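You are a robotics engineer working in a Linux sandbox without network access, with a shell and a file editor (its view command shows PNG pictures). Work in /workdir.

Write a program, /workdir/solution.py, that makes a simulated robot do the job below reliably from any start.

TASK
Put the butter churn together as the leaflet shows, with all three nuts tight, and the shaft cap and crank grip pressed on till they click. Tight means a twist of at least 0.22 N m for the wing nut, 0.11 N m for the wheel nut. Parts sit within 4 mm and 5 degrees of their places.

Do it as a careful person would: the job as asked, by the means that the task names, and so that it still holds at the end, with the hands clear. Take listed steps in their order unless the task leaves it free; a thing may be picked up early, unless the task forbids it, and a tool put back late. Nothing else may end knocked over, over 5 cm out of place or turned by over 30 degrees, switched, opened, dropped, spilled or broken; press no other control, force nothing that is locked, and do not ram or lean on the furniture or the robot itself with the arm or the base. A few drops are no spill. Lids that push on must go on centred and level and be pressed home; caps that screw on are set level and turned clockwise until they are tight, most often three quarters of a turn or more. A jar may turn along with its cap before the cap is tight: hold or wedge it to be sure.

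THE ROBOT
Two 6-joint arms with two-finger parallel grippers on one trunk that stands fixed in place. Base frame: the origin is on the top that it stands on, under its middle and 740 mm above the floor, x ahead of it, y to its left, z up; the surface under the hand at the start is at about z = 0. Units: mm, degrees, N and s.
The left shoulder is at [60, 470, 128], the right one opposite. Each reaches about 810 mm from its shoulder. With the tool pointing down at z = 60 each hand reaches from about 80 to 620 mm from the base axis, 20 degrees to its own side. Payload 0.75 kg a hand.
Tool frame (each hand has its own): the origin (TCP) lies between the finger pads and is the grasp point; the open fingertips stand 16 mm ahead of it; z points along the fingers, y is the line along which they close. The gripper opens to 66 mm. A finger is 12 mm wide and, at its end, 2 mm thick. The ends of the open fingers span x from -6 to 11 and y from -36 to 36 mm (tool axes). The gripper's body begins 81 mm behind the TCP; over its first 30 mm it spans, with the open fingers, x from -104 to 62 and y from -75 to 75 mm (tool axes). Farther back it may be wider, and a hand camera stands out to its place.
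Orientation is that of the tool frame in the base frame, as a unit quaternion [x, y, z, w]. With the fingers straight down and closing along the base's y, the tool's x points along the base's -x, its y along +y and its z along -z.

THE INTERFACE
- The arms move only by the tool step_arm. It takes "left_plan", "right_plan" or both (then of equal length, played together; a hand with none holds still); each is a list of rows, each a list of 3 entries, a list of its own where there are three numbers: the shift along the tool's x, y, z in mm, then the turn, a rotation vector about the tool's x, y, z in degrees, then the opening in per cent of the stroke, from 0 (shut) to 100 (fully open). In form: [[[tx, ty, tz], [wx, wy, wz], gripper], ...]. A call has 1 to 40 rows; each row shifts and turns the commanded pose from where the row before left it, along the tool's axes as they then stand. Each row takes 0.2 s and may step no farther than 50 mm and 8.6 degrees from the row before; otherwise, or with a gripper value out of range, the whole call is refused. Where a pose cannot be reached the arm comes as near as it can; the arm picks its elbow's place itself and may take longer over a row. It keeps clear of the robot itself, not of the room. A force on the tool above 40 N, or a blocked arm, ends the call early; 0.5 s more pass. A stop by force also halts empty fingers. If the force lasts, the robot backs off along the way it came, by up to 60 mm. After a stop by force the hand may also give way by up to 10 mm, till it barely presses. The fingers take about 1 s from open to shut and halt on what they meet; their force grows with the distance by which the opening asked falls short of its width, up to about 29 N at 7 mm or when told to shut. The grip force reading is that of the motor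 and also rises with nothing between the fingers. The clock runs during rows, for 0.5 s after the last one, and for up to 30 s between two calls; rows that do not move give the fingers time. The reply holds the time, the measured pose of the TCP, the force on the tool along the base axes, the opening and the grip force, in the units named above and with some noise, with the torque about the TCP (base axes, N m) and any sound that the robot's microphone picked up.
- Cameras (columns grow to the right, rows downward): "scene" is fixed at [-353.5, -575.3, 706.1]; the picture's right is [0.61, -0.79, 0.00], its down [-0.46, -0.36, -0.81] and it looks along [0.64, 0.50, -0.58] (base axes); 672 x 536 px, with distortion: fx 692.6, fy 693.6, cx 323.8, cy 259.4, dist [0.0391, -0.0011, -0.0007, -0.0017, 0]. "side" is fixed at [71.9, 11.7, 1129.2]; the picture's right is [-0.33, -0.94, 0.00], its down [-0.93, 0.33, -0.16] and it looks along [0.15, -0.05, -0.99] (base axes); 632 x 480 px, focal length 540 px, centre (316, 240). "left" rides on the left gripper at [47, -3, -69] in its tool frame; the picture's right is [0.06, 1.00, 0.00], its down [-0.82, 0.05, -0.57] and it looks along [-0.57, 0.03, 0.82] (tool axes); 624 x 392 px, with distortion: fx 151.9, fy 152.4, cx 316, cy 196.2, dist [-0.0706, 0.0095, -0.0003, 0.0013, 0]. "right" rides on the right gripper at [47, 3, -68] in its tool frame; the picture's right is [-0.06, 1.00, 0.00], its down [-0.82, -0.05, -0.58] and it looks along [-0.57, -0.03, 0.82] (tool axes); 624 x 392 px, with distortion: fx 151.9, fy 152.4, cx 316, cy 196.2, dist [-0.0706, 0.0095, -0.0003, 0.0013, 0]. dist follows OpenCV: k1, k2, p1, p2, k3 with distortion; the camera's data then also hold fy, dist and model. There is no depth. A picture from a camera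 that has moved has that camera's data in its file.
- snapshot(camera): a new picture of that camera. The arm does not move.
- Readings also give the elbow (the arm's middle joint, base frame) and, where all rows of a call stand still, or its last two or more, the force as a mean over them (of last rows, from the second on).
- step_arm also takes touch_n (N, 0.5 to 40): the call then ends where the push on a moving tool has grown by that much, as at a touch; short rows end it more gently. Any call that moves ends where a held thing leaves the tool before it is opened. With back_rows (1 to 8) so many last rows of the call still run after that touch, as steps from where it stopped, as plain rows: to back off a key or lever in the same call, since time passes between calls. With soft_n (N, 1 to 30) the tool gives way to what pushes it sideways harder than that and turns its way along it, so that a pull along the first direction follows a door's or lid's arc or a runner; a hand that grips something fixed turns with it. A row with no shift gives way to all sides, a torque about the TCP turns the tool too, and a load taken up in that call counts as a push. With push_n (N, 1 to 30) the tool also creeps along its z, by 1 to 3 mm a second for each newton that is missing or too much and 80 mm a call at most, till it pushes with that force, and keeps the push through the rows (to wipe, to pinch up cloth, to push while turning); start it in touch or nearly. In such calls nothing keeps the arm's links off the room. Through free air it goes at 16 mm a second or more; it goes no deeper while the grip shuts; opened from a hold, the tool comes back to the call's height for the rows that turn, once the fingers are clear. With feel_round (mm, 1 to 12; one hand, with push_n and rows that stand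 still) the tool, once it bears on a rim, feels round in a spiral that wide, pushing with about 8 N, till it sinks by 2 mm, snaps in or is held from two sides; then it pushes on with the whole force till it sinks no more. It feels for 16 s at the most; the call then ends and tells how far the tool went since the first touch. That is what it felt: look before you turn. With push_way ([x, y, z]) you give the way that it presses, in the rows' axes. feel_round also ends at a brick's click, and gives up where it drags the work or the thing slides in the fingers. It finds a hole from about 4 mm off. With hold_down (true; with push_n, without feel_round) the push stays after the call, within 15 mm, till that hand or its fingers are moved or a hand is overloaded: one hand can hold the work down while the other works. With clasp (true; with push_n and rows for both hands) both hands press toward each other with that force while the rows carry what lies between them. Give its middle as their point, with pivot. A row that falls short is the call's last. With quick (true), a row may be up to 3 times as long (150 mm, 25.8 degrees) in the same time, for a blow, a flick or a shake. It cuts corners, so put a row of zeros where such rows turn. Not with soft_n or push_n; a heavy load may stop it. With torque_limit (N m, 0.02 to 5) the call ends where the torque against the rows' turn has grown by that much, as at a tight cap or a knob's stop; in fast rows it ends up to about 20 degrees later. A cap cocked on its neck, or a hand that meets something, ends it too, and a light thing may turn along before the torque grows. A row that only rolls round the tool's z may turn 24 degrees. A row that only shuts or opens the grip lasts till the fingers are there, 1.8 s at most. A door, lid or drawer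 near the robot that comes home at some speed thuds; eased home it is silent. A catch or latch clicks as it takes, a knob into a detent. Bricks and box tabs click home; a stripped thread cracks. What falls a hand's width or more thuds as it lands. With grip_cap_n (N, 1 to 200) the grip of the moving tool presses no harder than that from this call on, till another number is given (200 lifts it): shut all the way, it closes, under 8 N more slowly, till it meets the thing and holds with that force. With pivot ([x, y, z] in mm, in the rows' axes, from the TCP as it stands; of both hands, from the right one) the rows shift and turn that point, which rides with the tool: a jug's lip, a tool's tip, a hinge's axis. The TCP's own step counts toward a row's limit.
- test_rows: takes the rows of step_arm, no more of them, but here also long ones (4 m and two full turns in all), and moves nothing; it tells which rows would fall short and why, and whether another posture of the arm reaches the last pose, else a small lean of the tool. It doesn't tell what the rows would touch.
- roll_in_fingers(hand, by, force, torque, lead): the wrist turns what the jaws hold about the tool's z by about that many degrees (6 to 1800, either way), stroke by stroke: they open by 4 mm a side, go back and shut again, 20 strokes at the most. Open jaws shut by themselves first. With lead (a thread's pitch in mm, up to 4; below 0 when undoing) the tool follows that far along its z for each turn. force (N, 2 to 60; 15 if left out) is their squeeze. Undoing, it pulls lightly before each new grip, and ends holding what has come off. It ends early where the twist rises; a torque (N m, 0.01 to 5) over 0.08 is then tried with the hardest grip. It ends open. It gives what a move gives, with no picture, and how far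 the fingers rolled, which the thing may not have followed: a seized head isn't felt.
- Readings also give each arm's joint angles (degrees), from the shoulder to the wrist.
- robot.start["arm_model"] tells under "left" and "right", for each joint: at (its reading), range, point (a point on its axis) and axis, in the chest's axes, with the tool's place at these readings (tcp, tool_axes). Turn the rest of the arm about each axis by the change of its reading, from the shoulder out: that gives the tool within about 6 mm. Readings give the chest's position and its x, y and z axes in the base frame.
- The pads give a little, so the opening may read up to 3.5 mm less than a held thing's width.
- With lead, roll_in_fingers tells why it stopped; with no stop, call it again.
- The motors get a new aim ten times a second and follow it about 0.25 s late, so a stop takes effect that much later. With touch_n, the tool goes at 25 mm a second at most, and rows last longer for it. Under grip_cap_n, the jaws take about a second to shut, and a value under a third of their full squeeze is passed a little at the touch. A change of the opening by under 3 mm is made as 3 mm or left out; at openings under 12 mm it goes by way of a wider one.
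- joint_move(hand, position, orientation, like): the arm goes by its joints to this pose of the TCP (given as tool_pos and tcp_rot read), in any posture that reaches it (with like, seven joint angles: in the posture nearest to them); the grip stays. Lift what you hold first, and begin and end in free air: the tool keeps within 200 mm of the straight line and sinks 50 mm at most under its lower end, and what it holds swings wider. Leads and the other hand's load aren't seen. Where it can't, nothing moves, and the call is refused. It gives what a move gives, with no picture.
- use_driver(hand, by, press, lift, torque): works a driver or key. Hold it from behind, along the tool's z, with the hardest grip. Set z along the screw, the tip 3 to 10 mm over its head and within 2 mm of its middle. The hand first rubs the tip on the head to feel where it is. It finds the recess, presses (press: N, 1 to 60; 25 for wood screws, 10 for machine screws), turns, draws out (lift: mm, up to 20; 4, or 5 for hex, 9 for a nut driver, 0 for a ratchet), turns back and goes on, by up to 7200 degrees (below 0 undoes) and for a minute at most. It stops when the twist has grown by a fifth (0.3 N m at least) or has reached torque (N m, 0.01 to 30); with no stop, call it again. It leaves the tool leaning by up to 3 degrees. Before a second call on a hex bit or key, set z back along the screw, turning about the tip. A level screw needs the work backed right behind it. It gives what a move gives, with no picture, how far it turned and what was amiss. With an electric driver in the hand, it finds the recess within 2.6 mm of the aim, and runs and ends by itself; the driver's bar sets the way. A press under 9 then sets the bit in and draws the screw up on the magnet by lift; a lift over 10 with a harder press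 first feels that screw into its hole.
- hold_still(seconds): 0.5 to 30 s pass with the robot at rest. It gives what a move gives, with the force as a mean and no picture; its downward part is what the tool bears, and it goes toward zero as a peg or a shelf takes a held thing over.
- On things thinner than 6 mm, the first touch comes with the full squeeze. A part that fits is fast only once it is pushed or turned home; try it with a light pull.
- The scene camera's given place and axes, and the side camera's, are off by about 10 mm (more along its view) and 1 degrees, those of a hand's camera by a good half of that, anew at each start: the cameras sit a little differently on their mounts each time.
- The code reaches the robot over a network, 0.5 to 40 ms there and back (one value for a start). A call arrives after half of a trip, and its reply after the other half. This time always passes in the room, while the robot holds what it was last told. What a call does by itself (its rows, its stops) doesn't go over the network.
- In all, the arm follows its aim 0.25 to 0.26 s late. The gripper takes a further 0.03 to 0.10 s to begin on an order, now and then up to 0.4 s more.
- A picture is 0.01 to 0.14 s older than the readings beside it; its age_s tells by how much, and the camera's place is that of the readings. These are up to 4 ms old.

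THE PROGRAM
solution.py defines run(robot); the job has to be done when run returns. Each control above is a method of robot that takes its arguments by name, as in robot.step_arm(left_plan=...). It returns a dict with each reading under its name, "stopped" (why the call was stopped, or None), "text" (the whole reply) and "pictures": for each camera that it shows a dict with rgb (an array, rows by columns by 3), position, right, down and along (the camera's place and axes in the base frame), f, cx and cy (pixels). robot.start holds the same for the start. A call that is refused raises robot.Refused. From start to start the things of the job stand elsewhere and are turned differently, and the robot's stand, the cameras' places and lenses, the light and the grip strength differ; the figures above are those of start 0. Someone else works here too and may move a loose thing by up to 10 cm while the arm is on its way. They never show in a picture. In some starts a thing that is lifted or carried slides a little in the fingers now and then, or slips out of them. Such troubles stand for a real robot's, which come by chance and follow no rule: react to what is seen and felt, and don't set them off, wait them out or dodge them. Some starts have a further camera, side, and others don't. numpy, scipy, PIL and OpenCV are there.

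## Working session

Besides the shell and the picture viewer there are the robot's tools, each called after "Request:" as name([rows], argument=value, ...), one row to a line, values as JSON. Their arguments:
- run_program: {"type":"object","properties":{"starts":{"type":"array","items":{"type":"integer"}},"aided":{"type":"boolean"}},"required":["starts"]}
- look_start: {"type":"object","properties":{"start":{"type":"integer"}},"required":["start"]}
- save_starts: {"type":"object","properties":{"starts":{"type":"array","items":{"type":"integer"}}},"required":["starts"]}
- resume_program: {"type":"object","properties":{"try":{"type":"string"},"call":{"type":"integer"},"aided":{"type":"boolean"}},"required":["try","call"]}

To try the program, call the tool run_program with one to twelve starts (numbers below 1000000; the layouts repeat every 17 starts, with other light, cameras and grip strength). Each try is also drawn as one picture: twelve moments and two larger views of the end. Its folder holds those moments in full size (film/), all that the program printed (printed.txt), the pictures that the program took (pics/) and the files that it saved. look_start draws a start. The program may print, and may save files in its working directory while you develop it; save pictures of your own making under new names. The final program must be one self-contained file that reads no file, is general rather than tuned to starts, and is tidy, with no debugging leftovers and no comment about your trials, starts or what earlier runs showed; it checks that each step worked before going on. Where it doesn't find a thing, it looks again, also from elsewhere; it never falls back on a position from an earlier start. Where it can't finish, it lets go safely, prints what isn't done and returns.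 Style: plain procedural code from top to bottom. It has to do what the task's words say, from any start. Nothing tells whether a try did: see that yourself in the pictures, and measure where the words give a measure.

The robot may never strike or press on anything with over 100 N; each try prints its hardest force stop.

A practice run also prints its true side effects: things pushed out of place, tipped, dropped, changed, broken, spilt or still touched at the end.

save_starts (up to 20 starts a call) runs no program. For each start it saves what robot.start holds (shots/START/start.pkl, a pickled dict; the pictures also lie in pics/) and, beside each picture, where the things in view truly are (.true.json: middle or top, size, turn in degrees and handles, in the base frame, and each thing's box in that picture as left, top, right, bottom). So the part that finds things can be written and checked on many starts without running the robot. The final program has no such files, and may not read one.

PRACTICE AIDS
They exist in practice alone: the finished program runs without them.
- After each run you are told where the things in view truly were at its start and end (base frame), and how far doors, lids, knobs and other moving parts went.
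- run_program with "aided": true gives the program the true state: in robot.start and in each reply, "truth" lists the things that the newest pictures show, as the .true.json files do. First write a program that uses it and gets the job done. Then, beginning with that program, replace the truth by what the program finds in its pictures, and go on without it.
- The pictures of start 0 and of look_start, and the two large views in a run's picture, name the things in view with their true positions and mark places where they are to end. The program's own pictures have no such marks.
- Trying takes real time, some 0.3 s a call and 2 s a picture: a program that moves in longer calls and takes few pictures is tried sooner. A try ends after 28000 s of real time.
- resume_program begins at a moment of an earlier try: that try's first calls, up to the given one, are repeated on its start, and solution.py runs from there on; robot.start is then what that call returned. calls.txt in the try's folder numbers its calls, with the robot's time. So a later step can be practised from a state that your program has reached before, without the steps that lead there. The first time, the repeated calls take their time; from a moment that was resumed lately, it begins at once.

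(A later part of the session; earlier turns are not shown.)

```bash
cd /workdir && cat src/a_core.py src/b_calib.py
```

```text
"""Assembles the butter churn in the order of its leaflet, with the two hand cameras as the only eyes."""
from types import SimpleNamespace as Record

import cv2
import numpy as np
from scipy import ndimage
from scipy.optimize import least_squares, linear_sum_assignment
from scipy.spatial.transform import Rotation

HANDS = ("left", "right")
UP = np.array([0.0, 0.0, 1.0])
DEG = np.pi / 180
world = Record()


class Trouble(Exception):
    """A step did not go as it should."""


# ---------------------------------------------------------------- geometry

def rot(vector):
    """Rotation matrix of a rotation vector in degrees."""
    return cv2.Rodrigues(np.array(vector, float) * DEG)[0]


def rot_x(a):
    c, s = np.cos(a * DEG), np.sin(a * DEG)
    return np.array([[1, 0, 0], [0, c, -s], [0, s, c]])


def rot_y(a):
    c, s = np.cos(a * DEG), np.sin(a * DEG)
    return np.array([[c, 0, s], [0, 1, 0], [-s, 0, c]])


def rot_z(a):
    c, s = np.cos(a * DEG), np.sin(a * DEG)
    return np.array([[c, -s, 0], [s, c, 0], [0, 0, 1]])


def rot_vector(matrix):
    return Rotation.from_matrix(matrix).as_rotvec() / DEG


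def norm(v):
    return np.linalg.norm(v, axis=-1)


def bearing(v):
    return np.arctan2(v[1], v[0]) / DEG


def wrap(angle, period=360):
    return (angle + period / 2) % period - period / 2


def polar(radius, angle, z=0.0):
    return np.array([radius * np.cos(angle * DEG), radius * np.sin(angle * DEG), z])


def at_height(p, z):
    return np.array([p[0], p[1], z], float)


def facing(yaw, pitch=0.0):
    """Tool axes with the fingers down, the camera looking toward yaw, and the fingers swung that way by pitch."""
    return rot_z(yaw) @ rot_y(180 - pitch)


# ---------------------------------------------------------------- the arms

UPPER_ARM = np.array([59.55, 0.0, 300.0])
FOREARM, WRIST = 300.0, 199.8
PAD = 3.5  # the middle of the finger pads lies this far along the tool's x
FLANGE = rot_y(90)
JOINT_LOW = np.array([-168, -70, -74, -120, 14, -165])
JOINT_HIGH = np.array([168, 66, 80, 120, 121, 165])


def forward(q):
    """TCP, tool axes and elbow, from the shoulder, at six joint angles."""
    upper = rot_z(q[0]) @ rot_y(q[1])
    fore = upper @ rot_y(q[2])
    tool = fore @ rot_x(q[3]) @ rot_y(q[4]) @ rot_x(q[5]) @ FLANGE
    elbow = upper @ UPPER_ARM
    return elbow + FOREARM * fore[:, 0] + WRIST * tool[:, 2], tool, elbow


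def inverse(p, axes):
    """Joint angles for a TCP given from the shoulder; the elbow is straight where it is out of reach."""
    w = p - WRIST * axes[:, 2]
    d, a, bend = norm(w), norm(UPPER_ARM), np.arctan2(UPPER_ARM[0], UPPER_ARM[2]) / DEG
    at_shoulder = np.arccos(np.clip((a * a + d * d - FOREARM ** 2) / (2 * a * d), -1, 1)) / DEG
    at_elbow = np.arccos(np.clip((a * a + FOREARM ** 2 - d * d) / (2 * a * FOREARM), -1, 1)) / DEG
    q = [bearing(w), np.arctan2(norm(w[:2]), w[2]) / DEG - at_shoulder - bend, 90 - at_elbow + bend]
    m = (rot_z(q[0]) @ rot_y(q[1] + q[2])).T @ axes @ FLANGE.T
    wrist = [np.arctan2(m[1, 0], -m[2, 0]), np.arccos(np.clip(m[0, 0], -1, 1)), np.arctan2(m[0, 1], m[0, 2])]
    return np.r_[q, np.array(wrist) / DEG]


def true_pose(arm, q, errors=None):
    """Where the tool really is. errors: joint zeros, shift and tilt of the shoulder, turn and shift of the camera."""
    e = arm.errors if errors is None else errors
    p, axes, _ = forward(q + e[:6])
    tilt = rot([e[9], e[10], 0])
    return arm.shoulder + e[6:9] + tilt @ p, tilt @ axes


def joints_for(arm, p, axes):
    """The joint readings at which the tool really has this pose."""
    e = arm.errors
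    tilt = rot([e[9], e[10], 0])
    return inverse(tilt.T @ (p - arm.shoulder - e[6:9]), tilt.T @ axes) - e[:6]


def take_readings(reply):
    world.reply = reply
    for arm in world.arms:
        arm.read = np.array(reply[arm.name + "_tool_pos"]) - arm.shoulder
        arm.q = inverse(arm.read, Rotation.from_quat(reply[arm.name + "_tcp_rot"]).as_matrix())
        arm.p, arm.axes = true_pose(arm, arm.q)
        arm.opening = reply[arm.name + "_opening"]
        arm.force = np.array(reply[arm.name + "_contact_force"])


def set_up(robot):
    world.robot, world.arms = robot, []
    start = robot.start
    for name in HANDS:
        shoulder = np.array(start["chest position"]) + start["arm_model"][name]["point"][1]
        world.arms.append(Record(name=name, shoulder=shoulder, errors=np.zeros(17), grip=66.0, held=None,
                                 settled=(np.zeros(6), np.zeros(6))))
    take_readings(start)
    for arm in world.arms:
        arm.aim = arm.q.copy()
        camera, axes = start["pictures"][arm.name], forward(arm.q)[1]
        arm.mount_axes = axes.T @ picture_axes(camera)
        arm.mount = axes.T @ (np.array(camera["position"]) - arm.shoulder - arm.read)


# ---------------------------------------------------------------- cameras

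def picture_axes(camera):
    u, _, v = np.linalg.svd(np.array([camera["right"], camera["down"], camera["along"]], float).T)
    return u @ v


def place_camera(view, errors=None):
    """Camera position and axes of a view under its arm's calibration."""
    arm = view.arm
    e = arm.errors if errors is None else errors
    view.p, view.axes = true_pose(arm, view.q, e)
    view.eye = view.p + view.axes @ (arm.mount + e[14:17])
    view.frame = view.axes @ rot(e[11:14]) @ arm.mount_axes


def make_view(arm, camera):
    axes = picture_axes(camera) @ arm.mount_axes.T
    q = inverse(np.array(camera["position"]) - axes @ arm.mount - arm.shoulder, axes)
    matrix = np.array([[camera["f"], 0, camera["cx"]], [0, camera.get("fy", camera["f"]), camera["cy"]], [0, 0, 1]])
    view = Record(arm=arm, q=q, rgb=camera["rgb"], matrix=matrix, dist=np.array(camera.get("dist", [0] * 5), float),
                  opening=arm.opening)
    place_camera(view)
    return view


def look(arm):
    return make_view(arm, world.robot.snapshot(camera=arm.name)["pictures"][arm.name])


def project(view, points):
    """Pixels of points; those beside or behind the camera come out far off the picture."""
    c = (points - view.eye) @ view.frame
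    depth = np.maximum(c[..., 2], 0.28 * norm(c[..., :2]) + 1e-6)
    x, y = c[..., 0] / depth, c[..., 1] / depth
    k1, k2, p1, p2, k3 = view.dist
    r = x * x + y * y
    u = view.matrix[0, 0] * (x * k + 2 * p1 * x * y + p2 * (r + 2 * x * x)) + view.matrix[0, 2]
    v = view.matrix[1, 1] * (y * k + p1 * (r + 2 * y * y) + 2 * p2 * x * y) + view.matrix[1, 2]
    return np.stack([u, v], -1)


def camera_rays(view, pixels):
    flat = cv2.undistortPointsIter(np.array(pixels, float).reshape(-1, 1, 2), view.matrix, view.dist, None, None,
                                   (cv2.TERM_CRITERIA_COUNT, 40, 0)).reshape(-1, 2)
    return np.c_[flat, np.ones(len(flat))]


def on_level(view, rays, z=0.0):
    """Where rays of the camera meet the level z."""
    d = rays @ view.frame.T
    return view.eye + d * ((z - view.eye[2]) / d[:, 2:])


def sample(image, pixels, outside=0):
    """An image's values at an array of pixels."""
    flat = pixels.reshape(-1, 2).astype(np.float32)
    grid = np.zeros((-(-len(flat) // 512) * 512, 2), np.float32)
    grid[:len(flat)] = flat
    values = cv2.remap(image, grid.reshape(-1, 512, 2), None, cv2.INTER_LINEAR, borderValue=(outside,) * 4)
    return values.reshape(len(grid), -1)[:len(flat)].reshape(pixels.shape[:-1] + image.shape[2:])


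def blur(image, sigma):
    return cv2.GaussianBlur(image, (0, 0), sigma)


def masked_blur(image, mask, sigma):
    return blur(image * mask, sigma) / (blur(mask, sigma) + 1e-4)


# ---------------------------------------------------------------- calibration on the grain of the table

CELL = 2.5
MAP_CORNER = np.array([-420.0, -760.0])
MAP = np.dstack(np.meshgrid(np.arange(MAP_CORNER[0], 800, CELL), np.arange(MAP_CORNER[1], 760, CELL), [0.0],
                            indexing="ij")).astype(np.float32)
ERROR_SPREAD = np.r_[3, 1, 2, 3, 3, 3, 2, 2, 2, 0.3, 0.3, 0.35, 0.35, 0.35, 6, 6, 6]


def map_pixels(points):
    return (points[..., 1::-1] - MAP_CORNER[::-1]) / CELL


def find_table(view):
    """Marks the pixels that show bare table, and measures the table's colour."""
    logs = np.log(blur(view.rgb.astype(np.float32), 1.0) + 4)
    light = logs.mean(2)
    hue = logs - light[..., None]
    slope = np.hypot(cv2.Sobel(light, cv2.CV_32F, 1, 0), cv2.Sobel(light, cv2.CV_32F, 0, 1)) / 8
    spots = MAP[::4, ::4].reshape(-1, 3)
    spots = spots[(norm(spots - view.eye) < 1.5 * view.eye[2] + 60) & (norm(spots - [300, 0, 0]) < 560)]
    pixels = project(view, spots)
    pixels = pixels[sample(slope, pixels, 1) < 0.02]
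    if len(pixels) < 20:
        pixels = np.argwhere(slope < 0.02)[::7, ::-1]
    lights, hues = sample(light, pixels), sample(hue, pixels)
    plain = (lights > np.percentile(lights, 85) - 0.7) & (norm(hues) < np.percentile(norm(hues), 25) + 0.15)
    if not plain.any():
        plain[:] = True
    view.table_light, view.table_hue = np.median(lights[plain]), np.median(hues[plain], 0)
    bare = (abs(light - view.table_light) < 0.6) & (norm(hue - view.table_hue) < 0.06) & (slope < 0.024)
    view.bare = cv2.morphologyEx(bare.astype(np.uint8), cv2.MORPH_OPEN, np.ones((5, 5), np.uint8))


def table_grain(view):
    """The fine pattern of the table as the view shows it, laid out on the map, and where it is known."""
    pixels = project(view, MAP)
    pixels[norm(MAP - view.eye) > 2.2 * view.eye[2]] = -9
    known = cv2.erode(view.bare, np.ones((5, 5), np.uint8)).astype(np.float32)
    known = (sample(known, pixels) > 0.99).astype(np.float32)
    light = sample(np.log(view.rgb.astype(np.float32).mean(2) + 4), pixels)
    grain = masked_blur(light, known, 0.9) - masked_blur(light, known, 4.5)
    return np.clip(grain, -0.04, 0.04) * known, known


def match_grain(first, second, reach, half=12):
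    """Pairs of table points, as two views place them, that show the same patch of grain."""
    (a, a_known), (b, b_known) = first, second
    size, edge = 2 * half + 1, half + reach
    shared = cv2.blur(a_known * b_known, (size, size))[edge:-edge:half + 4, edge:-edge:half + 4]
    pairs = []
    for i, j in np.argwhere(shared > 0.7) * (half + 4) + edge:
        inner, outer = np.s_[i - half:i + half + 1, j - half:j + half + 1], np.s_[i - edge:i + edge + 1, j - edge:j + edge + 1]
        sums = [cv2.matchTemplate(u, v, cv2.TM_CCORR) for u, v in (
            (b[outer], a[inner]), (b[outer] ** 2, a_known[inner]), (b_known[outer], a[inner] ** 2))]
        score = sums[0] / np.sqrt(np.maximum(sums[1], 2e-3) * np.maximum(sums[2], 2e-3))
        u, v = np.unravel_index(score.argmax(), score.shape)
        if score[u, v] > 0.55 and 0 < u < 2 * reach and 0 < v < 2 * reach:
            pairs.append([[i, j], [i + u - reach + peak_offset(score[u - 1:u + 2, v]),
                                   j + v - reach + peak_offset(score[u, v - 1:v + 2])]])
    pairs = np.array(pairs, float).reshape(-1, 2, 2) * CELL + MAP_CORNER
    return np.concatenate([pairs, np.zeros((len(pairs), 2, 1))], 2)


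def peak_offset(three):
    return 0.5 * (three[0] - three[2]) / np.minimum(three[0] + three[2] - 2 * three[1], -1e-9)


def calibrate(views, rounds):
    """Finds both arms' errors from the table patches that several views share; gives the median misfit in mm."""
    for reach, partners in rounds:
        grains = [table_grain(view) for view in views]
        coarse = np.array([known[::6, ::6].ravel() for _, known in grains])
        overlap = coarse @ coarse.T
        couples = set()
        for i, view in enumerate(views):
            own = [j for j in np.argsort(-overlap[i]) if j != i and views[j].arm is view.arm]
            other = [j for j in np.argsort(-overlap[i]) if views[j].arm is not view.arm]
            couples |= {(min(i, j), max(i, j)) for j in own[:2 * partners:2] + other[:partners // 2]}
        links = []
        for i, j in sorted(couples):
            pairs = match_grain(grains[i], grains[j], reach)
            if len(pairs) > 3:
                links.append([(views[k], camera_rays(views[k], project(views[k], pairs[:, n])))
                              for n, k in enumerate((i, j))])
        if len(links) < len(views) / 2:
            raise Trouble("the table shows too little grain to calibrate on")

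        def misfit(x):
            for view in views:
                place_camera(view, x[:17] if view.arm is world.arms[0] else x[17:])
            gaps = [on_level(*one) - on_level(*two) for one, two in links]
            return np.concatenate(gaps)[:, :2]

        spread = np.tile(ERROR_SPREAD, 2)
        x = np.concatenate([arm.errors for arm in world.arms])
        for scale in (reach, reach / 2, reach / 4, reach / 4):
            weight = 1 / np.sqrt(1 + (norm(misfit(x))[:, None] / scale) ** 2) / 2
            x = least_squares(lambda y: np.r_[(weight * misfit(y)).ravel(), y / spread], x, max_nfev=3).x
        gap = np.median(norm(misfit(x)))
        for arm, errors in zip(world.arms, (x[:17], x[17:])):
            arm.errors = errors
    take_readings(world.reply)
    return gap
```

```bash
cd /workdir && cat src/c_motion.py src/d_shapes.py
```

```text
# ---------------------------------------------------------------- keeping clear

def rod(a, b, radius, spacing=None):
    """Balls (x, y, z, radius) along a line."""
    a, b = np.array(a, float), np.array(b, float)
    steps = int(norm(b - a) / (spacing or max(radius, 6))) + 2
    return np.c_[np.linspace(a, b, steps), np.full(steps, radius)]


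def hoop(radius, z, thickness, centre=(0, 0)):
    """Balls round a level circle."""
    a = np.linspace(0, 2 * np.pi, int(2 * np.pi * radius / max(1.3 * thickness, 7)) + 3)[:-1]
    return np.c_[centre[0] + radius * np.cos(a), centre[1] + radius * np.sin(a), 0 * a + z, 0 * a + thickness]


def moved(balls, p, axes):
    return np.c_[balls[:, :3] @ axes.T + p, balls[:, 3]]


TRUNK = np.vstack([rod((-10, 0, 60), (-175, 0, 570), 34), hoop(30, 20, 28, (-10, 0)), hoop(20, 65, 28, (-10, 0))])


def arm_balls(arm):
    elbow = arm.shoulder + forward(arm.q)[2]
    wrist = arm.p - WRIST * arm.axes[:, 2]
    hand = np.vstack([rod((-70, 0, -115), (25, 0, -105), 50), rod((0, -45, -95), (0, 45, -95), 42),
                      rod((0, -30, 0), (0, 30, 0), 20), rod((0, -35, -45), (0, 35, -45), 32)])
    return np.vstack([rod(arm.shoulder, elbow, 50), rod(elbow, wrist, 45), rod(wrist, wrist + 90 * arm.axes[:, 2], 45),
                      moved(hand, arm.p, arm.axes)])


def fixtures():
    balls = [TRUNK, world.leaflet_balls]
    for arm in world.arms:
        foot = arm.shoulder[:2]
        balls += [hoop(85, -5, 25, foot), hoop(40, 45, 40, foot), rod((*foot, 80), (*foot, 140), 60)]
    return np.vstack(balls)


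def things(but=None):
    """The fixtures and all parts that lie about or are fitted, as balls."""
    skipped = [getattr(but, "stands_for", but)] + [arm.held for arm in world.arms]
    return np.vstack([fixtures()] + [moved(part.shape.balls, part.p, part.axes) for part in world.parts
                                     if part.found and not any(part is other for other in skipped)])


def obstacles(arm):
    """Everything that this arm must not touch, as balls."""
    return np.vstack([things()] + [arm_balls(other) for other in world.arms if other is not arm])


def box_gap(points, low, high):
    d = np.maximum(np.array(low) - points, points - np.array(high))
    return norm(np.maximum(d, 0)) + np.minimum(d.max(1), 0)


def line_gap(points, a, b):
    t = np.clip((points - a) @ (b - a) / ((b - a) @ (b - a)), 0, 1)
    return norm(points - a - t[:, None] * (b - a))


def hand_gap(local, opening):
    """Distance of points, given in tool axes, from the hand."""
    x, y, z = local.T
    back = np.clip(16 - z, 0, 97)
    sides = np.c_[(abs(x - PAD) - 5 - 0.25 * back), np.maximum(opening / 2 - abs(y), 0.92 * (abs(y) - opening / 2 - 3 - 0.42 * back)),
                  np.maximum(z - 16, -81 - z)]
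    fingers = norm(np.maximum(sides, 0)) + np.minimum(sides.max(1), 0)
    return np.minimum.reduce([fingers, box_gap(local, (-35, -75, -115), (35, 75, -81)),
                              box_gap(local, (-106, -40, -160), (35, 40, -81)),
                              box_gap(local, (30, -16, -110), (66, 16, -52)),
                              box_gap(local, (-45, -45, -235), (45, 45, -110))])


def clearance(arm, q, balls, opening=None, load=None):
    """The least distance of arm, hand and load (balls in tool axes) from the obstacles; of the hand's body from the table."""
    p, axes = true_pose(arm, q)
    elbow, wrist = arm.shoulder + forward(q)[2], p - WRIST * axes[:, 2]
    tall = balls[(balls[:, 2] > 150) & (norm(balls[:, :2] - arm.shoulder[:2]) > 100)]
    links = np.minimum(line_gap(tall[:, :3], arm.shoulder, elbow) - 50, line_gap(tall[:, :3], elbow, wrist) - 42) - tall[:, 3]
    near = balls[norm(balls[:, :3] - (p + wrist) / 2) < 300]
    local = (near[:, :3] - p) @ axes
    corners = np.array([[35, 75, -81], [35, -75, -81], [-35, 75, -81], [-35, -75, -81], [-106, 40, -81], [-106, -40, -81],
                        [66, 16, -52], [66, -16, -52]])
    gaps = [links, hand_gap(local, arm.grip if opening is None else opening) - near[:, 3], corners @ axes[2] + p[2]]
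    if load is not None:
        gaps.append((norm(local[:, None] - load[:, :3]) - near[:, 3:] - load[:, 3]).ravel())
    return np.concatenate(gaps).min()


def within_reach(arm, p, axes, stretch=596):
    q = joints_for(arm, p, axes)
    return (230 < norm(p - WRIST * axes[:, 2] - arm.shoulder) < stretch
            and (q > JOINT_LOW).all() and (q < JOINT_HIGH).all())


def load_balls(arm):
    return None if arm.held is None else moved(arm.held.shape.balls, arm.held.in_hand, arm.held.in_hand_axes)


# ---------------------------------------------------------------- moving

STIFFNESS = np.array([43, 265, 227, 10, 37, 10.4]) * DEG
SLACK = np.array([0.25, 0.45, 0.45, 0.25, 0.2, 0.3])


def sag(q):
    """How far the joints hang from their aims under the arm's weight."""
    p, axes, elbow = forward(q)
    out = polar(1, q[0])
    return np.array([0, 0.0019 * (p - 100 * axes[:, 2]) @ out, 0.0016 * (p - 100 * axes[:, 2] - elbow) @ out, 0, 0, 0])


def percent(opening):
    return float(np.clip(opening / 0.66, 0, 100))


def rows_through(arm, aims, step=40.0):
    """Rows that take the arm's aim through these joint angles."""
    rows, last = [], arm.aim
    p0, axes0, _ = forward(last)
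    for aim in aims:
        p1, axes1, _ = forward(aim)
        count = max(norm(p1 - p0) / step, norm(rot_vector(axes0.T @ axes1)) / 7.5, abs(aim - last).max() / 9)
        count = max(int(np.ceil(count * 1.1 - 0.1)), 1)
        for q in np.linspace(last, aim, count + 1)[1:]:
            p1, axes1, _ = forward(q)
            rows.append([(axes0.T @ (p1 - p0)).tolist(), rot_vector(axes0.T @ axes1).tolist(), percent(arm.grip)])
            p0, axes0 = p1, axes1
        last = aim
    return rows


def drive(arm, aims, step=40.0, still=0, **options):
    """Takes the arm's aim through these joint angles; gives the reason if it was stopped."""
    rows = rows_through(arm, aims, step) + [[[0, 0, 0], [0, 0, 0], percent(arm.grip)]] * still
    for first in range(0, len(rows), 40):
        take_readings(world.robot.step_arm(**{arm.name + "_plan": rows[first:first + 40]}, **options))
        if world.reply["stopped"]:
            arm.aim = arm.q.copy()
            return world.reply["stopped"]
    if len(aims):
        arm.aim = np.array(aims[-1])
    return None


def reset_aim(arm):
    """Makes the arm's aim known again, where it stands in free air."""
    aim = arm.q - sag(arm.q)
    p, axes, _ = forward(aim)
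    take_readings(world.robot.joint_move(hand=arm.name, position=(p + arm.shoulder).tolist(),
                                         orientation=Rotation.from_matrix(axes).as_quat().tolist(),
                                         like=world.reply[arm.name + "_joint angles"]))
    arm.aim = aim


def set_fingers(arm, opening, **options):
    arm.grip = opening
    return drive(arm, [], still=2, **options)


def line_of(arm, p0, axes0, p1, axes1, spacing=15.0):
    """Joint angles along a straight line of the tool."""
    turn = rot_vector(axes0.T @ axes1)
    count = int(max(norm(p1 - p0) / spacing, norm(turn) / 7)) + 1
    return [joints_for(arm, p0 + t * (p1 - p0), axes0 @ rot(t * turn)) for t in np.linspace(0, 1, count + 1)[1:]]


def follow(arm, path, step=40.0, still=1, **options):
    """Moves the arm through these joint angles, with its sag and its joints' friction allowed for."""
    aims, last = [], arm.q
    for q in path:
        aims.append(q - sag(q) + SLACK * np.clip((q - last) / 0.15, -1, 1))
        last = q
    return drive(arm, aims, step, still, **options)


def raised(arm, q, z):
    """The way from a pose straight up to height z, drawn in toward the shoulder where the reach ends."""
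    p, axes = true_pose(arm, q)
    path = []
    for level in np.linspace(p[2], z, int(max(z - p[2], 0) / 35) + 2)[1:] if z > p[2] + 1 else ():
        wrist = at_height(p, level) - WRIST * axes[:, 2] - arm.shoulder
        room = np.sqrt(max(592 ** 2 - wrist[2] ** 2, 1))
        path.append(joints_for(arm, at_height(p, level) - polar(max(norm(wrist[:2]) - room, 0), bearing(wrist)), axes))
    return path


def route(arm, start, goal, margin=14):
    """The lowest clear way between two sets of joint angles, or None."""
    balls, load = obstacles(arm), load_balls(arm)
    ends = [(true_pose(arm, q)[0], clearance(arm, q, balls, load=load)) for q in (start, goal)]
    lowest = min(p[2] for p, _ in ends)

    def clear(q):
        p, axes = true_pose(arm, q)
        need = min([margin] + [min(gap - 2.5 + 0.3 * norm(p - end), max(gap, 0) - 2.5 + 0.1 * norm(p - end))
                               for end, gap in ends])
        bottom = p[2] - 22 if load is None else min(p[2] - 22, (load[:, :3] @ axes[2] - load[:, 3]).min() + p[2])
        return (clearance(arm, q, balls, load=load) > need and (q > JOINT_LOW - 4).all() and (q < JOINT_HIGH + 4).all()
                and (bottom > 18 or min(norm((p - end)[:2]) for end, _ in ends) < 8))

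    for drawn_in in (False, True):
        for z in (0, *np.arange(lowest + 30, 400, 35)):
            corners = [start] + raised(arm, start, z)
            down = raised(arm, goal, z)[::-1] + [goal]
            if drawn_in:
                tucked = inverse(polar(270, 0, max(z, 200) - arm.shoulder[2]), facing(0))
                corners += [np.r_[corners[-1][0], tucked[1:5], corners[-1][5]], np.r_[down[0][0], tucked[1:5], down[0][5]]]
            corners += down
            path = []
            for a, b in zip(corners, corners[1:]):
                count = int(max(norm(forward(a)[0] - forward(b)[0]) / 34, abs(a - b).max() / 6)) + 1
                path += list(np.linspace(a, b, count + 1)[1:])
            if all(clear(q) for q in path[::2]) and all(clear(q) for q in path[1::2]):
                return path
    return None


def travel(arm, p, axes):
    """Goes to a pose round the obstacles."""
    goal = joints_for(arm, p, axes)
    path = route(arm, arm.q, goal) or route(arm, arm.q, goal, margin=7)
    if path is None:
        raise Trouble("no clear way for the %s arm" % arm.name)
    stopped = follow(arm, path, 45)
    if stopped:
        raise Trouble(stopped)


# ---------------------------------------------------------------- the parts' shapes

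def circle(radius, at=(0, 0)):
    a = np.linspace(0, 2 * np.pi, 97)[:-1]
    return np.c_[np.cos(a), np.sin(a)] * radius + at


def rounded(length, width, corner=0.0):
    """Outline of a rectangle with round corners."""
    quarter = circle(corner)[:25:4] + [length / 2 - corner, width / 2 - corner]
    return np.vstack([quarter, quarter[::-1] * [-1, 1], -quarter, quarter[::-1] * [1, -1]])


def repeated(piece, count):
    """Outline made of a piece that repeats round the middle."""
    return np.vstack([np.array(piece) @ rot_z(360 * k / count)[:2, :2].T for k in range(count)])


def filled(outlines, cell):
    """A raster of the area within some outlines, with the origin in its middle."""
    half = int(max(abs(o).max() for o in outlines) / cell) + 3
    raster = np.zeros((2 * half + 1, 2 * half + 1), np.uint8)
    for outline in outlines:
        cv2.fillPoly(raster, [np.round((outline[:, ::-1] / cell + half) * 16).astype(np.int32)], 1, shift=4)
    return raster, half


def joined(*outlines):
    raster, half = filled(outlines, 0.1)
    contour = cv2.findContours(raster, cv2.RETR_EXTERNAL, cv2.CHAIN_APPROX_NONE)[0][0]
    return (cv2.approxPolyDP(contour, 1.2, True)[:, 0, ::-1] - half) * 0.1


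def slab(outline, low, high, hole=False, axes=np.eye(3), rims=(True, True)):
    """An outline drawn out between two heights."""
    raster, half = filled([outline], 0.25)
    depth = cv2.distanceTransform(raster, cv2.DIST_L2, 3) - cv2.distanceTransform(1 - raster, cv2.DIST_L2, 3)
    return Record(outline=outline, low=low, high=high, hole=hole, axes=axes, rims=rims, depth=depth * 0.25, half=half,
                  profile=None)


def turned(profile, at=(0, 0), hole=False, rims=(True, True)):
    """A round piece, from its radius at rising heights."""
    profile = np.array(profile, float)
    return Record(profile=profile, at=np.array(at, float), low=profile[0, 0], high=profile[-1, 0], hole=hole,
                  axes=np.eye(3), rims=rims)


def disc(radius, low, high, at=(0, 0), hole=False, rims=(True, True)):
    return turned([(low, radius), (high, radius)], at, hole, rims)


def depth_in(piece, points):
    """How far points lie inside a piece; negative outside."""
    local = points @ piece.axes
    if piece.profile is None:
        index = np.clip(np.round(local[:, :2] / 0.25).astype(int) + piece.half, 0, 2 * piece.half)
        across = piece.depth[index[:, 0], index[:, 1]]
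    else:
        across = np.interp(local[:, 2], *piece.profile.T) - norm(local[:, :2] - piece.at)
    return across if piece.hole else np.minimum(across, np.minimum(local[:, 2] - piece.low, piece.high - local[:, 2]))


def inside(shape, points):
    solid = np.zeros(len(points), bool)
    near = np.flatnonzero((norm(points[:, :2]) < shape.radius) & (points[:, 2] > 0) & (points[:, 2] < shape.height))
    points = points[near]
    for piece in shape.pieces:
        if piece.hole:
            solid[near] &= ~((depth_in(piece, points) > -0.4) & (points[:, 2] >= piece.low) & (points[:, 2] <= piece.high))
        else:
            solid[near] |= depth_in(piece, points) > 0.4
    return solid


def along_outline(outline, spacing):
    """Evenly spaced points of an outline, with its direction there."""
    closed = np.vstack([outline, outline[:1]])
    run = np.r_[0, np.cumsum(norm(np.diff(closed, axis=0)))]
    marks = np.arange(0.4, run[-1] - 0.3, spacing)
    ahead, behind = (np.c_[np.interp(marks + d, run, closed[:, 0]), np.interp(marks + d, run, closed[:, 1])] for d in (0.3, -0.3))
    return (ahead + behind) / 2, (ahead - behind) / norm(ahead - behind)[:, None]


def make_shape(pieces, spacing, period=0, clear=False):
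    """A part's edges (point, direction), round flanks (axis point, radius, slope) and balls. period: its symmetry."""
    edges, flanks, balls = [np.zeros((0, 6))], [np.zeros((0, 5))], []
    for piece in pieces:
        round_piece = piece.profile is not None
        rims = [circle(r, piece.at) for r in piece.profile[[0, -1], 1]] if round_piece else [piece.outline] * 2
        for outline, z, shown in zip(rims, (piece.low, piece.high), piece.rims):
            xy, way = along_outline(outline, min(spacing, np.ptp(outline) / 6))
            if shown:
                edges.append(np.c_[np.c_[xy, np.full(len(xy), z)] @ piece.axes.T, np.c_[way, 0 * way[:, 0]] @ piece.axes.T])
        if piece.hole:
            continue
        levels = np.arange(piece.low + 1, piece.high - 0.9, spacing)
        if round_piece:
            radii = [np.interp(levels + d, *piece.profile.T) for d in (0, 0.5, -0.5)]
            flanks.append(np.c_[np.tile(piece.at, (len(levels), 1)), levels, radii[0], radii[1] - radii[2]])
        elif len(piece.outline) == 4:
            edges += [np.c_[np.tile(corner, (len(levels), 1)), levels, np.tile(UP, (len(levels), 1))] for corner in piece.outline]
        widest = max(rims, key=np.ptp)
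        if np.ptp(widest, axis=0).max() < 16:
            balls.append(rod((*widest.mean(0), piece.low + 2), (*widest.mean(0), piece.high - 2), np.ptp(widest[:, 0]) / 2))
        else:
            xy = along_outline(widest, 7)[0]
            for z in np.arange(piece.high - 1, piece.low, -14):
                balls.append(np.c_[np.c_[xy, np.full(len(xy), z)] @ piece.axes.T, np.full(len(xy), 1.5)])
    edges, balls = np.vstack(edges), np.vstack(balls)
    return Record(pieces=[] if clear else pieces, edges=edges, flanks=np.vstack(flanks), balls=balls, period=period,
                  radius=norm(balls[:, :2]).max() + 4, height=max((p.high for p in pieces if p.axes[2, 2] > 0.9)) + 10)


def square(side):
    return repeated([(side / 2, side / 2)], 4)


def gear(teeth, root, tip, root_width, middle_width, tip_width):
    flank = np.array([(root, root_width / 2), (0.45 * root + 0.55 * tip, middle_width / 2), (tip, tip_width / 2)])
    return repeated(np.vstack([flank * [1, -1], flank[::-1]]), teeth)


STUD, AXLE, CORK_HOLE, CRANK = 72.0, 50.0, -33.0, 29.0
TOP, BOTTOM, NEITHER = (False, True), (True, False), (False, False)


def make_shapes():
    ends = ((STUD, 0), (-STUD, 0))
    wing = np.array([(7.5, 3), (15.7, 6.2), (18, 15.5), (17.2, 18.2), (14, 19.8), (10.5, 19.4), (6.5, 11)])
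    return {
        "base": make_shape([slab(rounded(190, 130, 14), 0, 10), disc(59, 10, 15.5, rims=TOP), disc(55, 10, 15.5, hole=True, rims=TOP)]
                           + [piece for at in ends for piece in (
                               disc(7, 10, 13, at, rims=TOP), disc(3.7, 13, 148, at, rims=TOP))], 5, 180),
        "jar": make_shape([disc(52, 0, 112), disc(49, 4, 112, hole=True, rims=TOP), disc(11, 4, 31.5, rims=TOP),
                           disc(6.6, 30, 31.5, hole=True, rims=TOP)], 5, clear=True),
        "holder": make_shape([disc(22, 0, 26)], 3),
        "shaft": make_shape([disc(3.5, 0, 25, rims=BOTTOM), disc(9, 25, 29), slab(square(8), 29, 94, rims=NEITHER),
                             disc(3.5, 96, 136, rims=NEITHER), slab(square(5), 136, 151, rims=NEITHER),
                             disc(2, 152, 158, rims=TOP)], 2, 90),
        "paddle": make_shape([slab(repeated([(10.8, -3), (40.8, -3), (40.8, 3), (10.8, 3), (10.8, 10.8)], 4), 0, 30),
                              slab(square(8.7), 0, 30, hole=True, rims=TOP)], 3, 90),
        "seal": make_shape([disc(48, 0, 11, rims=BOTTOM), disc(55, 11, 14), disc(43.4, 0, 14, hole=True)], 4),
        "lid": make_shape([slab(joined(circle(58.3), rounded(172, 30, 8), circle(15, (0, AXLE))), 0, 14), disc(12, 14, 26),
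                           disc(3.7, 14, 47, (0, AXLE)), disc(2.7, 47, 55, (0, AXLE), rims=TOP), disc(3.9, 0, 26, hole=True, rims=TOP),
                           disc(9.6, 0, 14, (0, CORK_HOLE), True, TOP)] + [disc(4.6, 0, 14, at, True, TOP) for at in ends], 4, 360),
        "wing nut": make_shape([disc(7.8, 0, 11.3), slab(wing, -2, 2, axes=rot_x(90)), slab(wing * [-1, 1], -2, 2, axes=rot_x(90)),
                                disc(4.4, 0, 11.3, hole=True)], 1.2, 180),
        "cork": make_shape([turned([(0, 8.2), (2, 9.2), (11, 9.2)], rims=BOTTOM), disc(12.9, 11, 25.3)], 1.5),
        "pinion": make_shape([slab(gear(10, 9, 13.8, 3.8, 3, 1.5) @ rot_z(18)[:2, :2].T, 0, 9.7), disc(8, 9.7, 16, rims=TOP),
                              slab(square(5.9), 0, 16, hole=True, rims=TOP)], 1.2, 180),
        "cap": make_shape([turned([(0, 8), (12.5, 8), (14.2, 7.2)])], 1.2),
        "spacer": make_shape([disc(9.4, 0, 12), disc(4.4, 0, 12, hole=True)], 1.2),
        "wheel": make_shape([slab(gear(32, 35.5, 40.3, 5, 3.4, 1.4) @ rot_z(5.625)[:2, :2].T, 0, 10, rims=TOP), disc(11, 10, 19),
                             disc(7, 10, 12, (CRANK, 0), rims=TOP), disc(2.8, 12, 27, (CRANK, 0), rims=TOP),
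                             disc(3.9, 0, 19, hole=True, rims=TOP)], 2, 360),
        "wheel nut": make_shape([disc(7.8, 0, 11, rims=BOTTOM), slab(repeated([polar(12.2, 0)[:2], polar(11, 22.5)[:2]], 8), 11, 21.5)], 1.2, 45),
        "grip": make_shape([turned([(0, 7.5), (24, 7.5), (29, 8.5), (36, 10.2), (42, 10.3), (45.5, 9.5), (47.5, 7.5), (48, 5)], rims=BOTTOM),
                            disc(3.5, 0, 15, hole=True, rims=BOTTOM)], 1.5),
    }
```

```bash
cd /workdir && cat src/e_fit.py src/f_hands.py
```

```text
# ---------------------------------------------------------------- fitting shapes to the edges in pictures

RAY_STEPS = np.r_[0.8, 1.6, 2.5, 4:30:2, 30:130:5]
ON_TABLE = np.array([1, 1, 0, 0, 0, 1.0])


def edge_maps(view):
    """The products of the picture's colour slopes, in units of its noise."""
    if not hasattr(view, "slopes"):
        image = blur(np.sqrt(view.rgb.astype(np.float32) + 3), 0.8)
        grey = image.mean(2, keepdims=True)
        image = grey + 1.6 * (image - grey)
        du, dv = cv2.Scharr(image, cv2.CV_32F, 1, 0), cv2.Scharr(image, cv2.CV_32F, 0, 1)
        slopes = np.dstack([(du * du).sum(2), (du * dv).sum(2), (dv * dv).sum(2)])
        noise = np.percentile(slopes[..., 0] + slopes[..., 2], 35)
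        view.slopes = slopes / np.float32(max(noise, 3.0))
    return view.slopes


def unseen(view, points, solids):
    """Which points are off the picture, or behind the fingers or some solids (shape, place, axes)."""
    pixels = project(view, points)
    hidden = (pixels < 3).any(1) | (pixels > np.array(view.rgb.shape[1::-1]) - 4).any(1)
    way = view.eye - points
    length = norm(way)[:, None]
    marks = (points[:, None] + (way / length)[:, None] * np.minimum(RAY_STEPS, length)[..., None]).reshape(-1, 3)
    for shape, p, axes in solids:
        hidden |= inside(shape, (marks - p) @ axes).reshape(len(points), -1).any(1)
    x, y, z = np.moveaxis((view.eye - (way / length)[:, None] * np.minimum(np.arange(16, 110, 3), length)[..., None] - view.p) @ view.axes, 2, 0)
    back, out = 16 - z, abs(y) - view.opening / 2
    return hidden | ((back > -1.5) & (abs(x - PAD) < 6.5 + 0.25 * back) & (out > -0.7) & (out < 4.5 + 0.27 * back)).any(1)


def seen_edges(view, shape, p, axes, others=()):
    """Points and directions, in the part's axes, of the edges that this view should show."""
    eye = (view.eye - p) @ axes
    points, ways = [shape.edges[:, :3]], [shape.edges[:, 3:]]
    middle, radius, slope = shape.flanks[:, :3], shape.flanks[:, 3], shape.flanks[:, 4]
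    to_eye = eye - middle
    cosine = (radius + slope * to_eye[:, 2]) / np.maximum(norm(to_eye[:, :2]), 1e-6)
    shows = abs(cosine) < 0.9
    for side in (1, -1):
        a = np.arctan2(to_eye[shows, 1], to_eye[shows, 0]) + side * np.arccos(cosine[shows])
        out = np.c_[np.cos(a), np.sin(a), 0 * a]
        points.append(middle[shows] + out * radius[shows, None])
        ways.append(UP + out * slope[shows, None])
    points, ways = np.vstack(points), np.vstack(ways)
    solids = [(shape, p, axes)] + [(part.shape, part.p, part.axes) for part in others]
    shown = ~unseen(view, points @ axes.T + p, solids)
    return points[shown], ways[shown]


def edge_tracks(views, shape, p, axes, others, pivot, basis):
    """For each view: pixels and normals of the edges, and how the pixels move with the part's six freedoms."""
    tracks = []
    for view in views:
        points, ways = seen_edges(view, shape, p, axes, others)
        points, ways = points @ axes.T + p, ways @ axes.T
        pixels = project(view, points)
        tangent = project(view, points + 0.1 * ways) - pixels
        scale = 0.1 * view.matrix[0, 0] / norm(points - view.eye)
        long = norm(tangent) > 0.3 * scale
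        points, pixels, tangent = points[long], pixels[long], tangent[long] / norm(tangent[long])[:, None]
        shifts = [0.1 * b for b in basis.T] + [np.cross(0.1 * DEG * b, points - pivot) for b in basis.T]
        motion = np.stack([project(view, points + s) - pixels for s in shifts], 2) / 0.1
        if len(points):
            tracks.append((edge_maps(view), pixels, tangent[:, ::-1] * [1, -1], motion))
    return tracks


def across_edges(slopes, pixels, normals):
    """Squared slope across and along the edges, at pixels (..., edge, 2)."""
    s = sample(slopes, pixels)
    u, v = normals.T
    across = s[..., 0] * u * u + 2 * s[..., 1] * u * v + s[..., 2] * v * v
    return np.maximum(across, 0), np.maximum(s[..., 0] + s[..., 2] - across, 0)


def edge_support(tracks, steps):
    """How well the pictures bear out the edges, from 0 to about 1, after each of these steps."""
    total, count = 0, 0
    for slopes, pixels, normals, motion in tracks:
        some = np.s_[::max(len(pixels) * len(steps) // 400000, 1)]
        shifted = pixels[some] + np.einsum("nuk,hk->hnu", motion[some], steps)
        across, along = across_edges(slopes, shifted, normals[some])
        support = (across - along) / (across + along + 6) * (0.6 + 0.4 * across / (across + 150))
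        total, count = total + support.mean(1) * len(pixels), count + len(pixels)
    return total / max(count, 1) + np.zeros(len(steps))


def edge_misfits(tracks, reach):
    """Distance to the picture's edge along each normal, its weight, and how it changes with the six freedoms."""
    offsets = np.arange(-reach - 1, reach + 1.1, 0.5)
    misfits, weights, changes = [], [], []
    for slopes, pixels, normals, motion in tracks:
        across, along = across_edges(slopes, pixels + offsets[:, None, None] * normals, normals)
        strength = np.sqrt(across)
        peaks = (strength[2:-2] >= strength[1:-3]) & (strength[2:-2] > strength[3:-1]) & (across[2:-2] > along[2:-2])
        merit = peaks * np.sqrt(strength[2:-2]) * np.exp(-0.5 * (offsets[2:-2, None] / (0.6 * reach)) ** 2)
        best, each = merit.argmax(0) + 2, np.arange(len(pixels))
        three = [strength[best + d, each] for d in (-2, 0, 2)]
        misfits.append(offsets[best] + np.clip(peak_offset(three), -0.5, 0.5))
        weights.append((merit.max(0) > 0) * three[1] ** 2 / (three[1] ** 2 + 12))
        changes.append(np.einsum("nu,nuk->nk", normals, motion))
    return np.concatenate(misfits), np.concatenate(weights), np.vstack(changes)


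def fit(views, shape, p, axes, spread, others=(), pivot=None, basis=np.eye(3), search=True):
    """Fits a shape to the views, starting from a pose that is known to within spread (3 mm, 3 degrees along basis).

    Gives place, axes and the edges' support."""
    spread, total = np.array(spread, float), np.zeros(6)
    pivot = p if pivot is None else pivot
    free = spread > 0
    dice = np.random.default_rng(0)
    for stage in ((1.0, 0.25) if search else ()) + (None,) * 5:
        tracks = edge_tracks(views, shape, p, axes, others, pivot, basis)
        if sum(len(track[1]) for track in tracks) < 12:
            return p, axes, 0.0
        if stage:
            steps = dice.uniform(-1.5, 1.5, (1500, 6)) * spread * stage
            for shrink in (0.25, 0.1, 0):
                merit = edge_support(tracks, steps) - 0.01 * (((total + steps)[:, free] / spread[free]) ** 2).sum(1)
                best = steps[np.argsort(-merit)[:10]]
                steps = np.vstack([best, np.repeat(best, 30, 0) + dice.normal(0, shrink * stage, (300, 6)) * spread])
            step = best[0]
        else:
            misfit, weight, change = edge_misfits(tracks, 2)
            step = np.zeros(6)
            for _ in range(3):
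                w = weight / (1 + ((misfit - change @ step) / 0.5) ** 2) / 1.5 ** 2
                a = change[:, free]
                step[free] = np.linalg.solve(a.T @ (a * w[:, None]) + np.diag(spread[free] ** -2),
                                             a.T @ (w * misfit) - total[free] / spread[free] ** 2)
        total += step
        turn = rot(basis @ step[3:])
        p, axes, pivot = pivot + turn @ (p - pivot) + basis @ step[:3], turn @ axes, pivot + basis @ step[:3]
    return p, axes, float(edge_support(tracks, step[None])[0])


# ---------------------------------------------------------------- fine moves

SWINGING = np.array([1, 0, 0, 1, 0, 1], bool)


def jacobian(q):
    """Shift (mm) and turn (degrees) of the tool for each degree of each joint."""
    p, axes, _ = forward(q)
    moves = [forward(q + 0.01 * unit) for unit in np.eye(6)]
    return np.array([np.r_[p1 - p, rot_vector(axes1 @ axes.T)] for p1, axes1, _ in moves]).T / 0.01


def settle(arm, p, axes, tolerance=0.5, point=np.zeros(3), back=10 * UP, tries=6):
    """Comes to a pose again and again along the same way, till a point of the tool is in place within tolerance.

    Each joint then rests on the same side of its friction, and stays there when the tool goes on along that way."""
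    goal = joints_for(arm, p, axes)
    retreat = np.where(SWINGING, 0, joints_for(arm, p + back, axes) - goal)
    swing = np.where(SWINGING, 0.9, 0)
    if norm(goal - arm.settled[0]) > 25:
        arm.settled = goal, -sag(goal) - SLACK * np.sign(retreat + swing)
    lead = arm.settled[1]
    for _ in range(tries):
        aim = goal + lead
        drive(arm, [aim + retreat + swing, aim + retreat + swing, aim + retreat, aim + retreat / 2, aim], 6)
        lead = lead + 0.8 * (goal - arm.q)
        miss = arm.p + arm.axes @ point - p - axes @ point
        along = miss @ back / norm(back)
        if norm(miss) ** 2 - along ** 2 < tolerance ** 2 and abs(along) < 1 + 2 * tolerance:
            break
    arm.settled = goal, lead
    arm.aim_slack = np.where(SWINGING, arm.q - arm.aim, 0)
    return miss


def shift(arm, by, turn=(0, 0, 0), about=None, step=4.0, still=0, **options):
    """Moves the aim by so much, leaving its lead on the arm as it is; the turn is in base axes, about a point."""
    about = arm.p if about is None else about
    count = int(max(norm(by) / 12, norm(turn) / 7)) + 1
    aims = []
    for t in np.linspace(0, 1, count + 1)[1:]:
        swung = rot(t * np.array(turn, float))
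        aims.append(arm.aim - arm.q + joints_for(arm, about + t * np.array(by) + swung @ (arm.p - about), swung @ arm.axes))
    return drive(arm, aims, step, still, **options)


def move_to(arm, p, axes=None, step=20.0):
    """Goes along a straight line."""
    return follow(arm, line_of(arm, arm.p, arm.axes, p, arm.axes if axes is None else axes), step)


def strain(arm, force, at):
    """How far the joints' aims must lead for the tool to push with a force at a point."""
    return jacobian(arm.q).T @ np.r_[force * 1e-3, np.cross(at - arm.p, force) * 1e-3 * DEG] / DEG / STIFFNESS


# ---------------------------------------------------------------- looking closely

def view_poses(arm, target, toward, distance):
    """Tool poses from which the camera sees the target from that direction, the handiest first."""
    eye, poses = target + distance * toward, []
    out = bearing(target - arm.shoulder)
    for yaw in range(-150, 151, 30):
        for pitch in (0, 20, 40, 60):
            axes = facing(out + yaw, 0)
            axes = rot_z(out) @ rot_y(-pitch) @ rot_z(-out) @ axes
            x, y, z = -toward @ axes @ arm.mount_axes
            p = eye - axes @ (arm.mount + arm.errors[14:17])
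            if z > 0.6 and -0.8 < y / z < -0.1 and p[2] > 40 and within_reach(arm, p, axes, 590):
                q = joints_for(arm, p, axes)
                poses.append((abs(q - arm.q) @ [1, 1, 1, 0.5, 0.5, 0.3] + 150 * (1 - z) + 0.3 * abs(q[3]), p, axes))
    return [pose[1:] for pose in sorted(poses, key=lambda pose: pose[0])]


def look_from(arm, target, azimuths, elevations, distances):
    """A picture of the target from the first of these places that the arm can get to, or None."""
    balls, load = obstacles(arm), load_balls(arm)
    for distance in distances:
        for azimuth in azimuths:
            for elevation in elevations:
                toward = polar(np.cos(elevation * DEG), azimuth, np.sin(elevation * DEG))
                for p, axes in view_poses(arm, target, toward, distance)[:5]:
                    q = joints_for(arm, p, axes)
                    path = clearance(arm, q, balls, load=load) > 16 and route(arm, arm.q, q)
                    if path and not follow(arm, path, 45):
                        return look(arm)
    return None


def park(arm):
    travel(arm, at_height(arm.shoulder + polar(250, 0), 260), facing(0))
```

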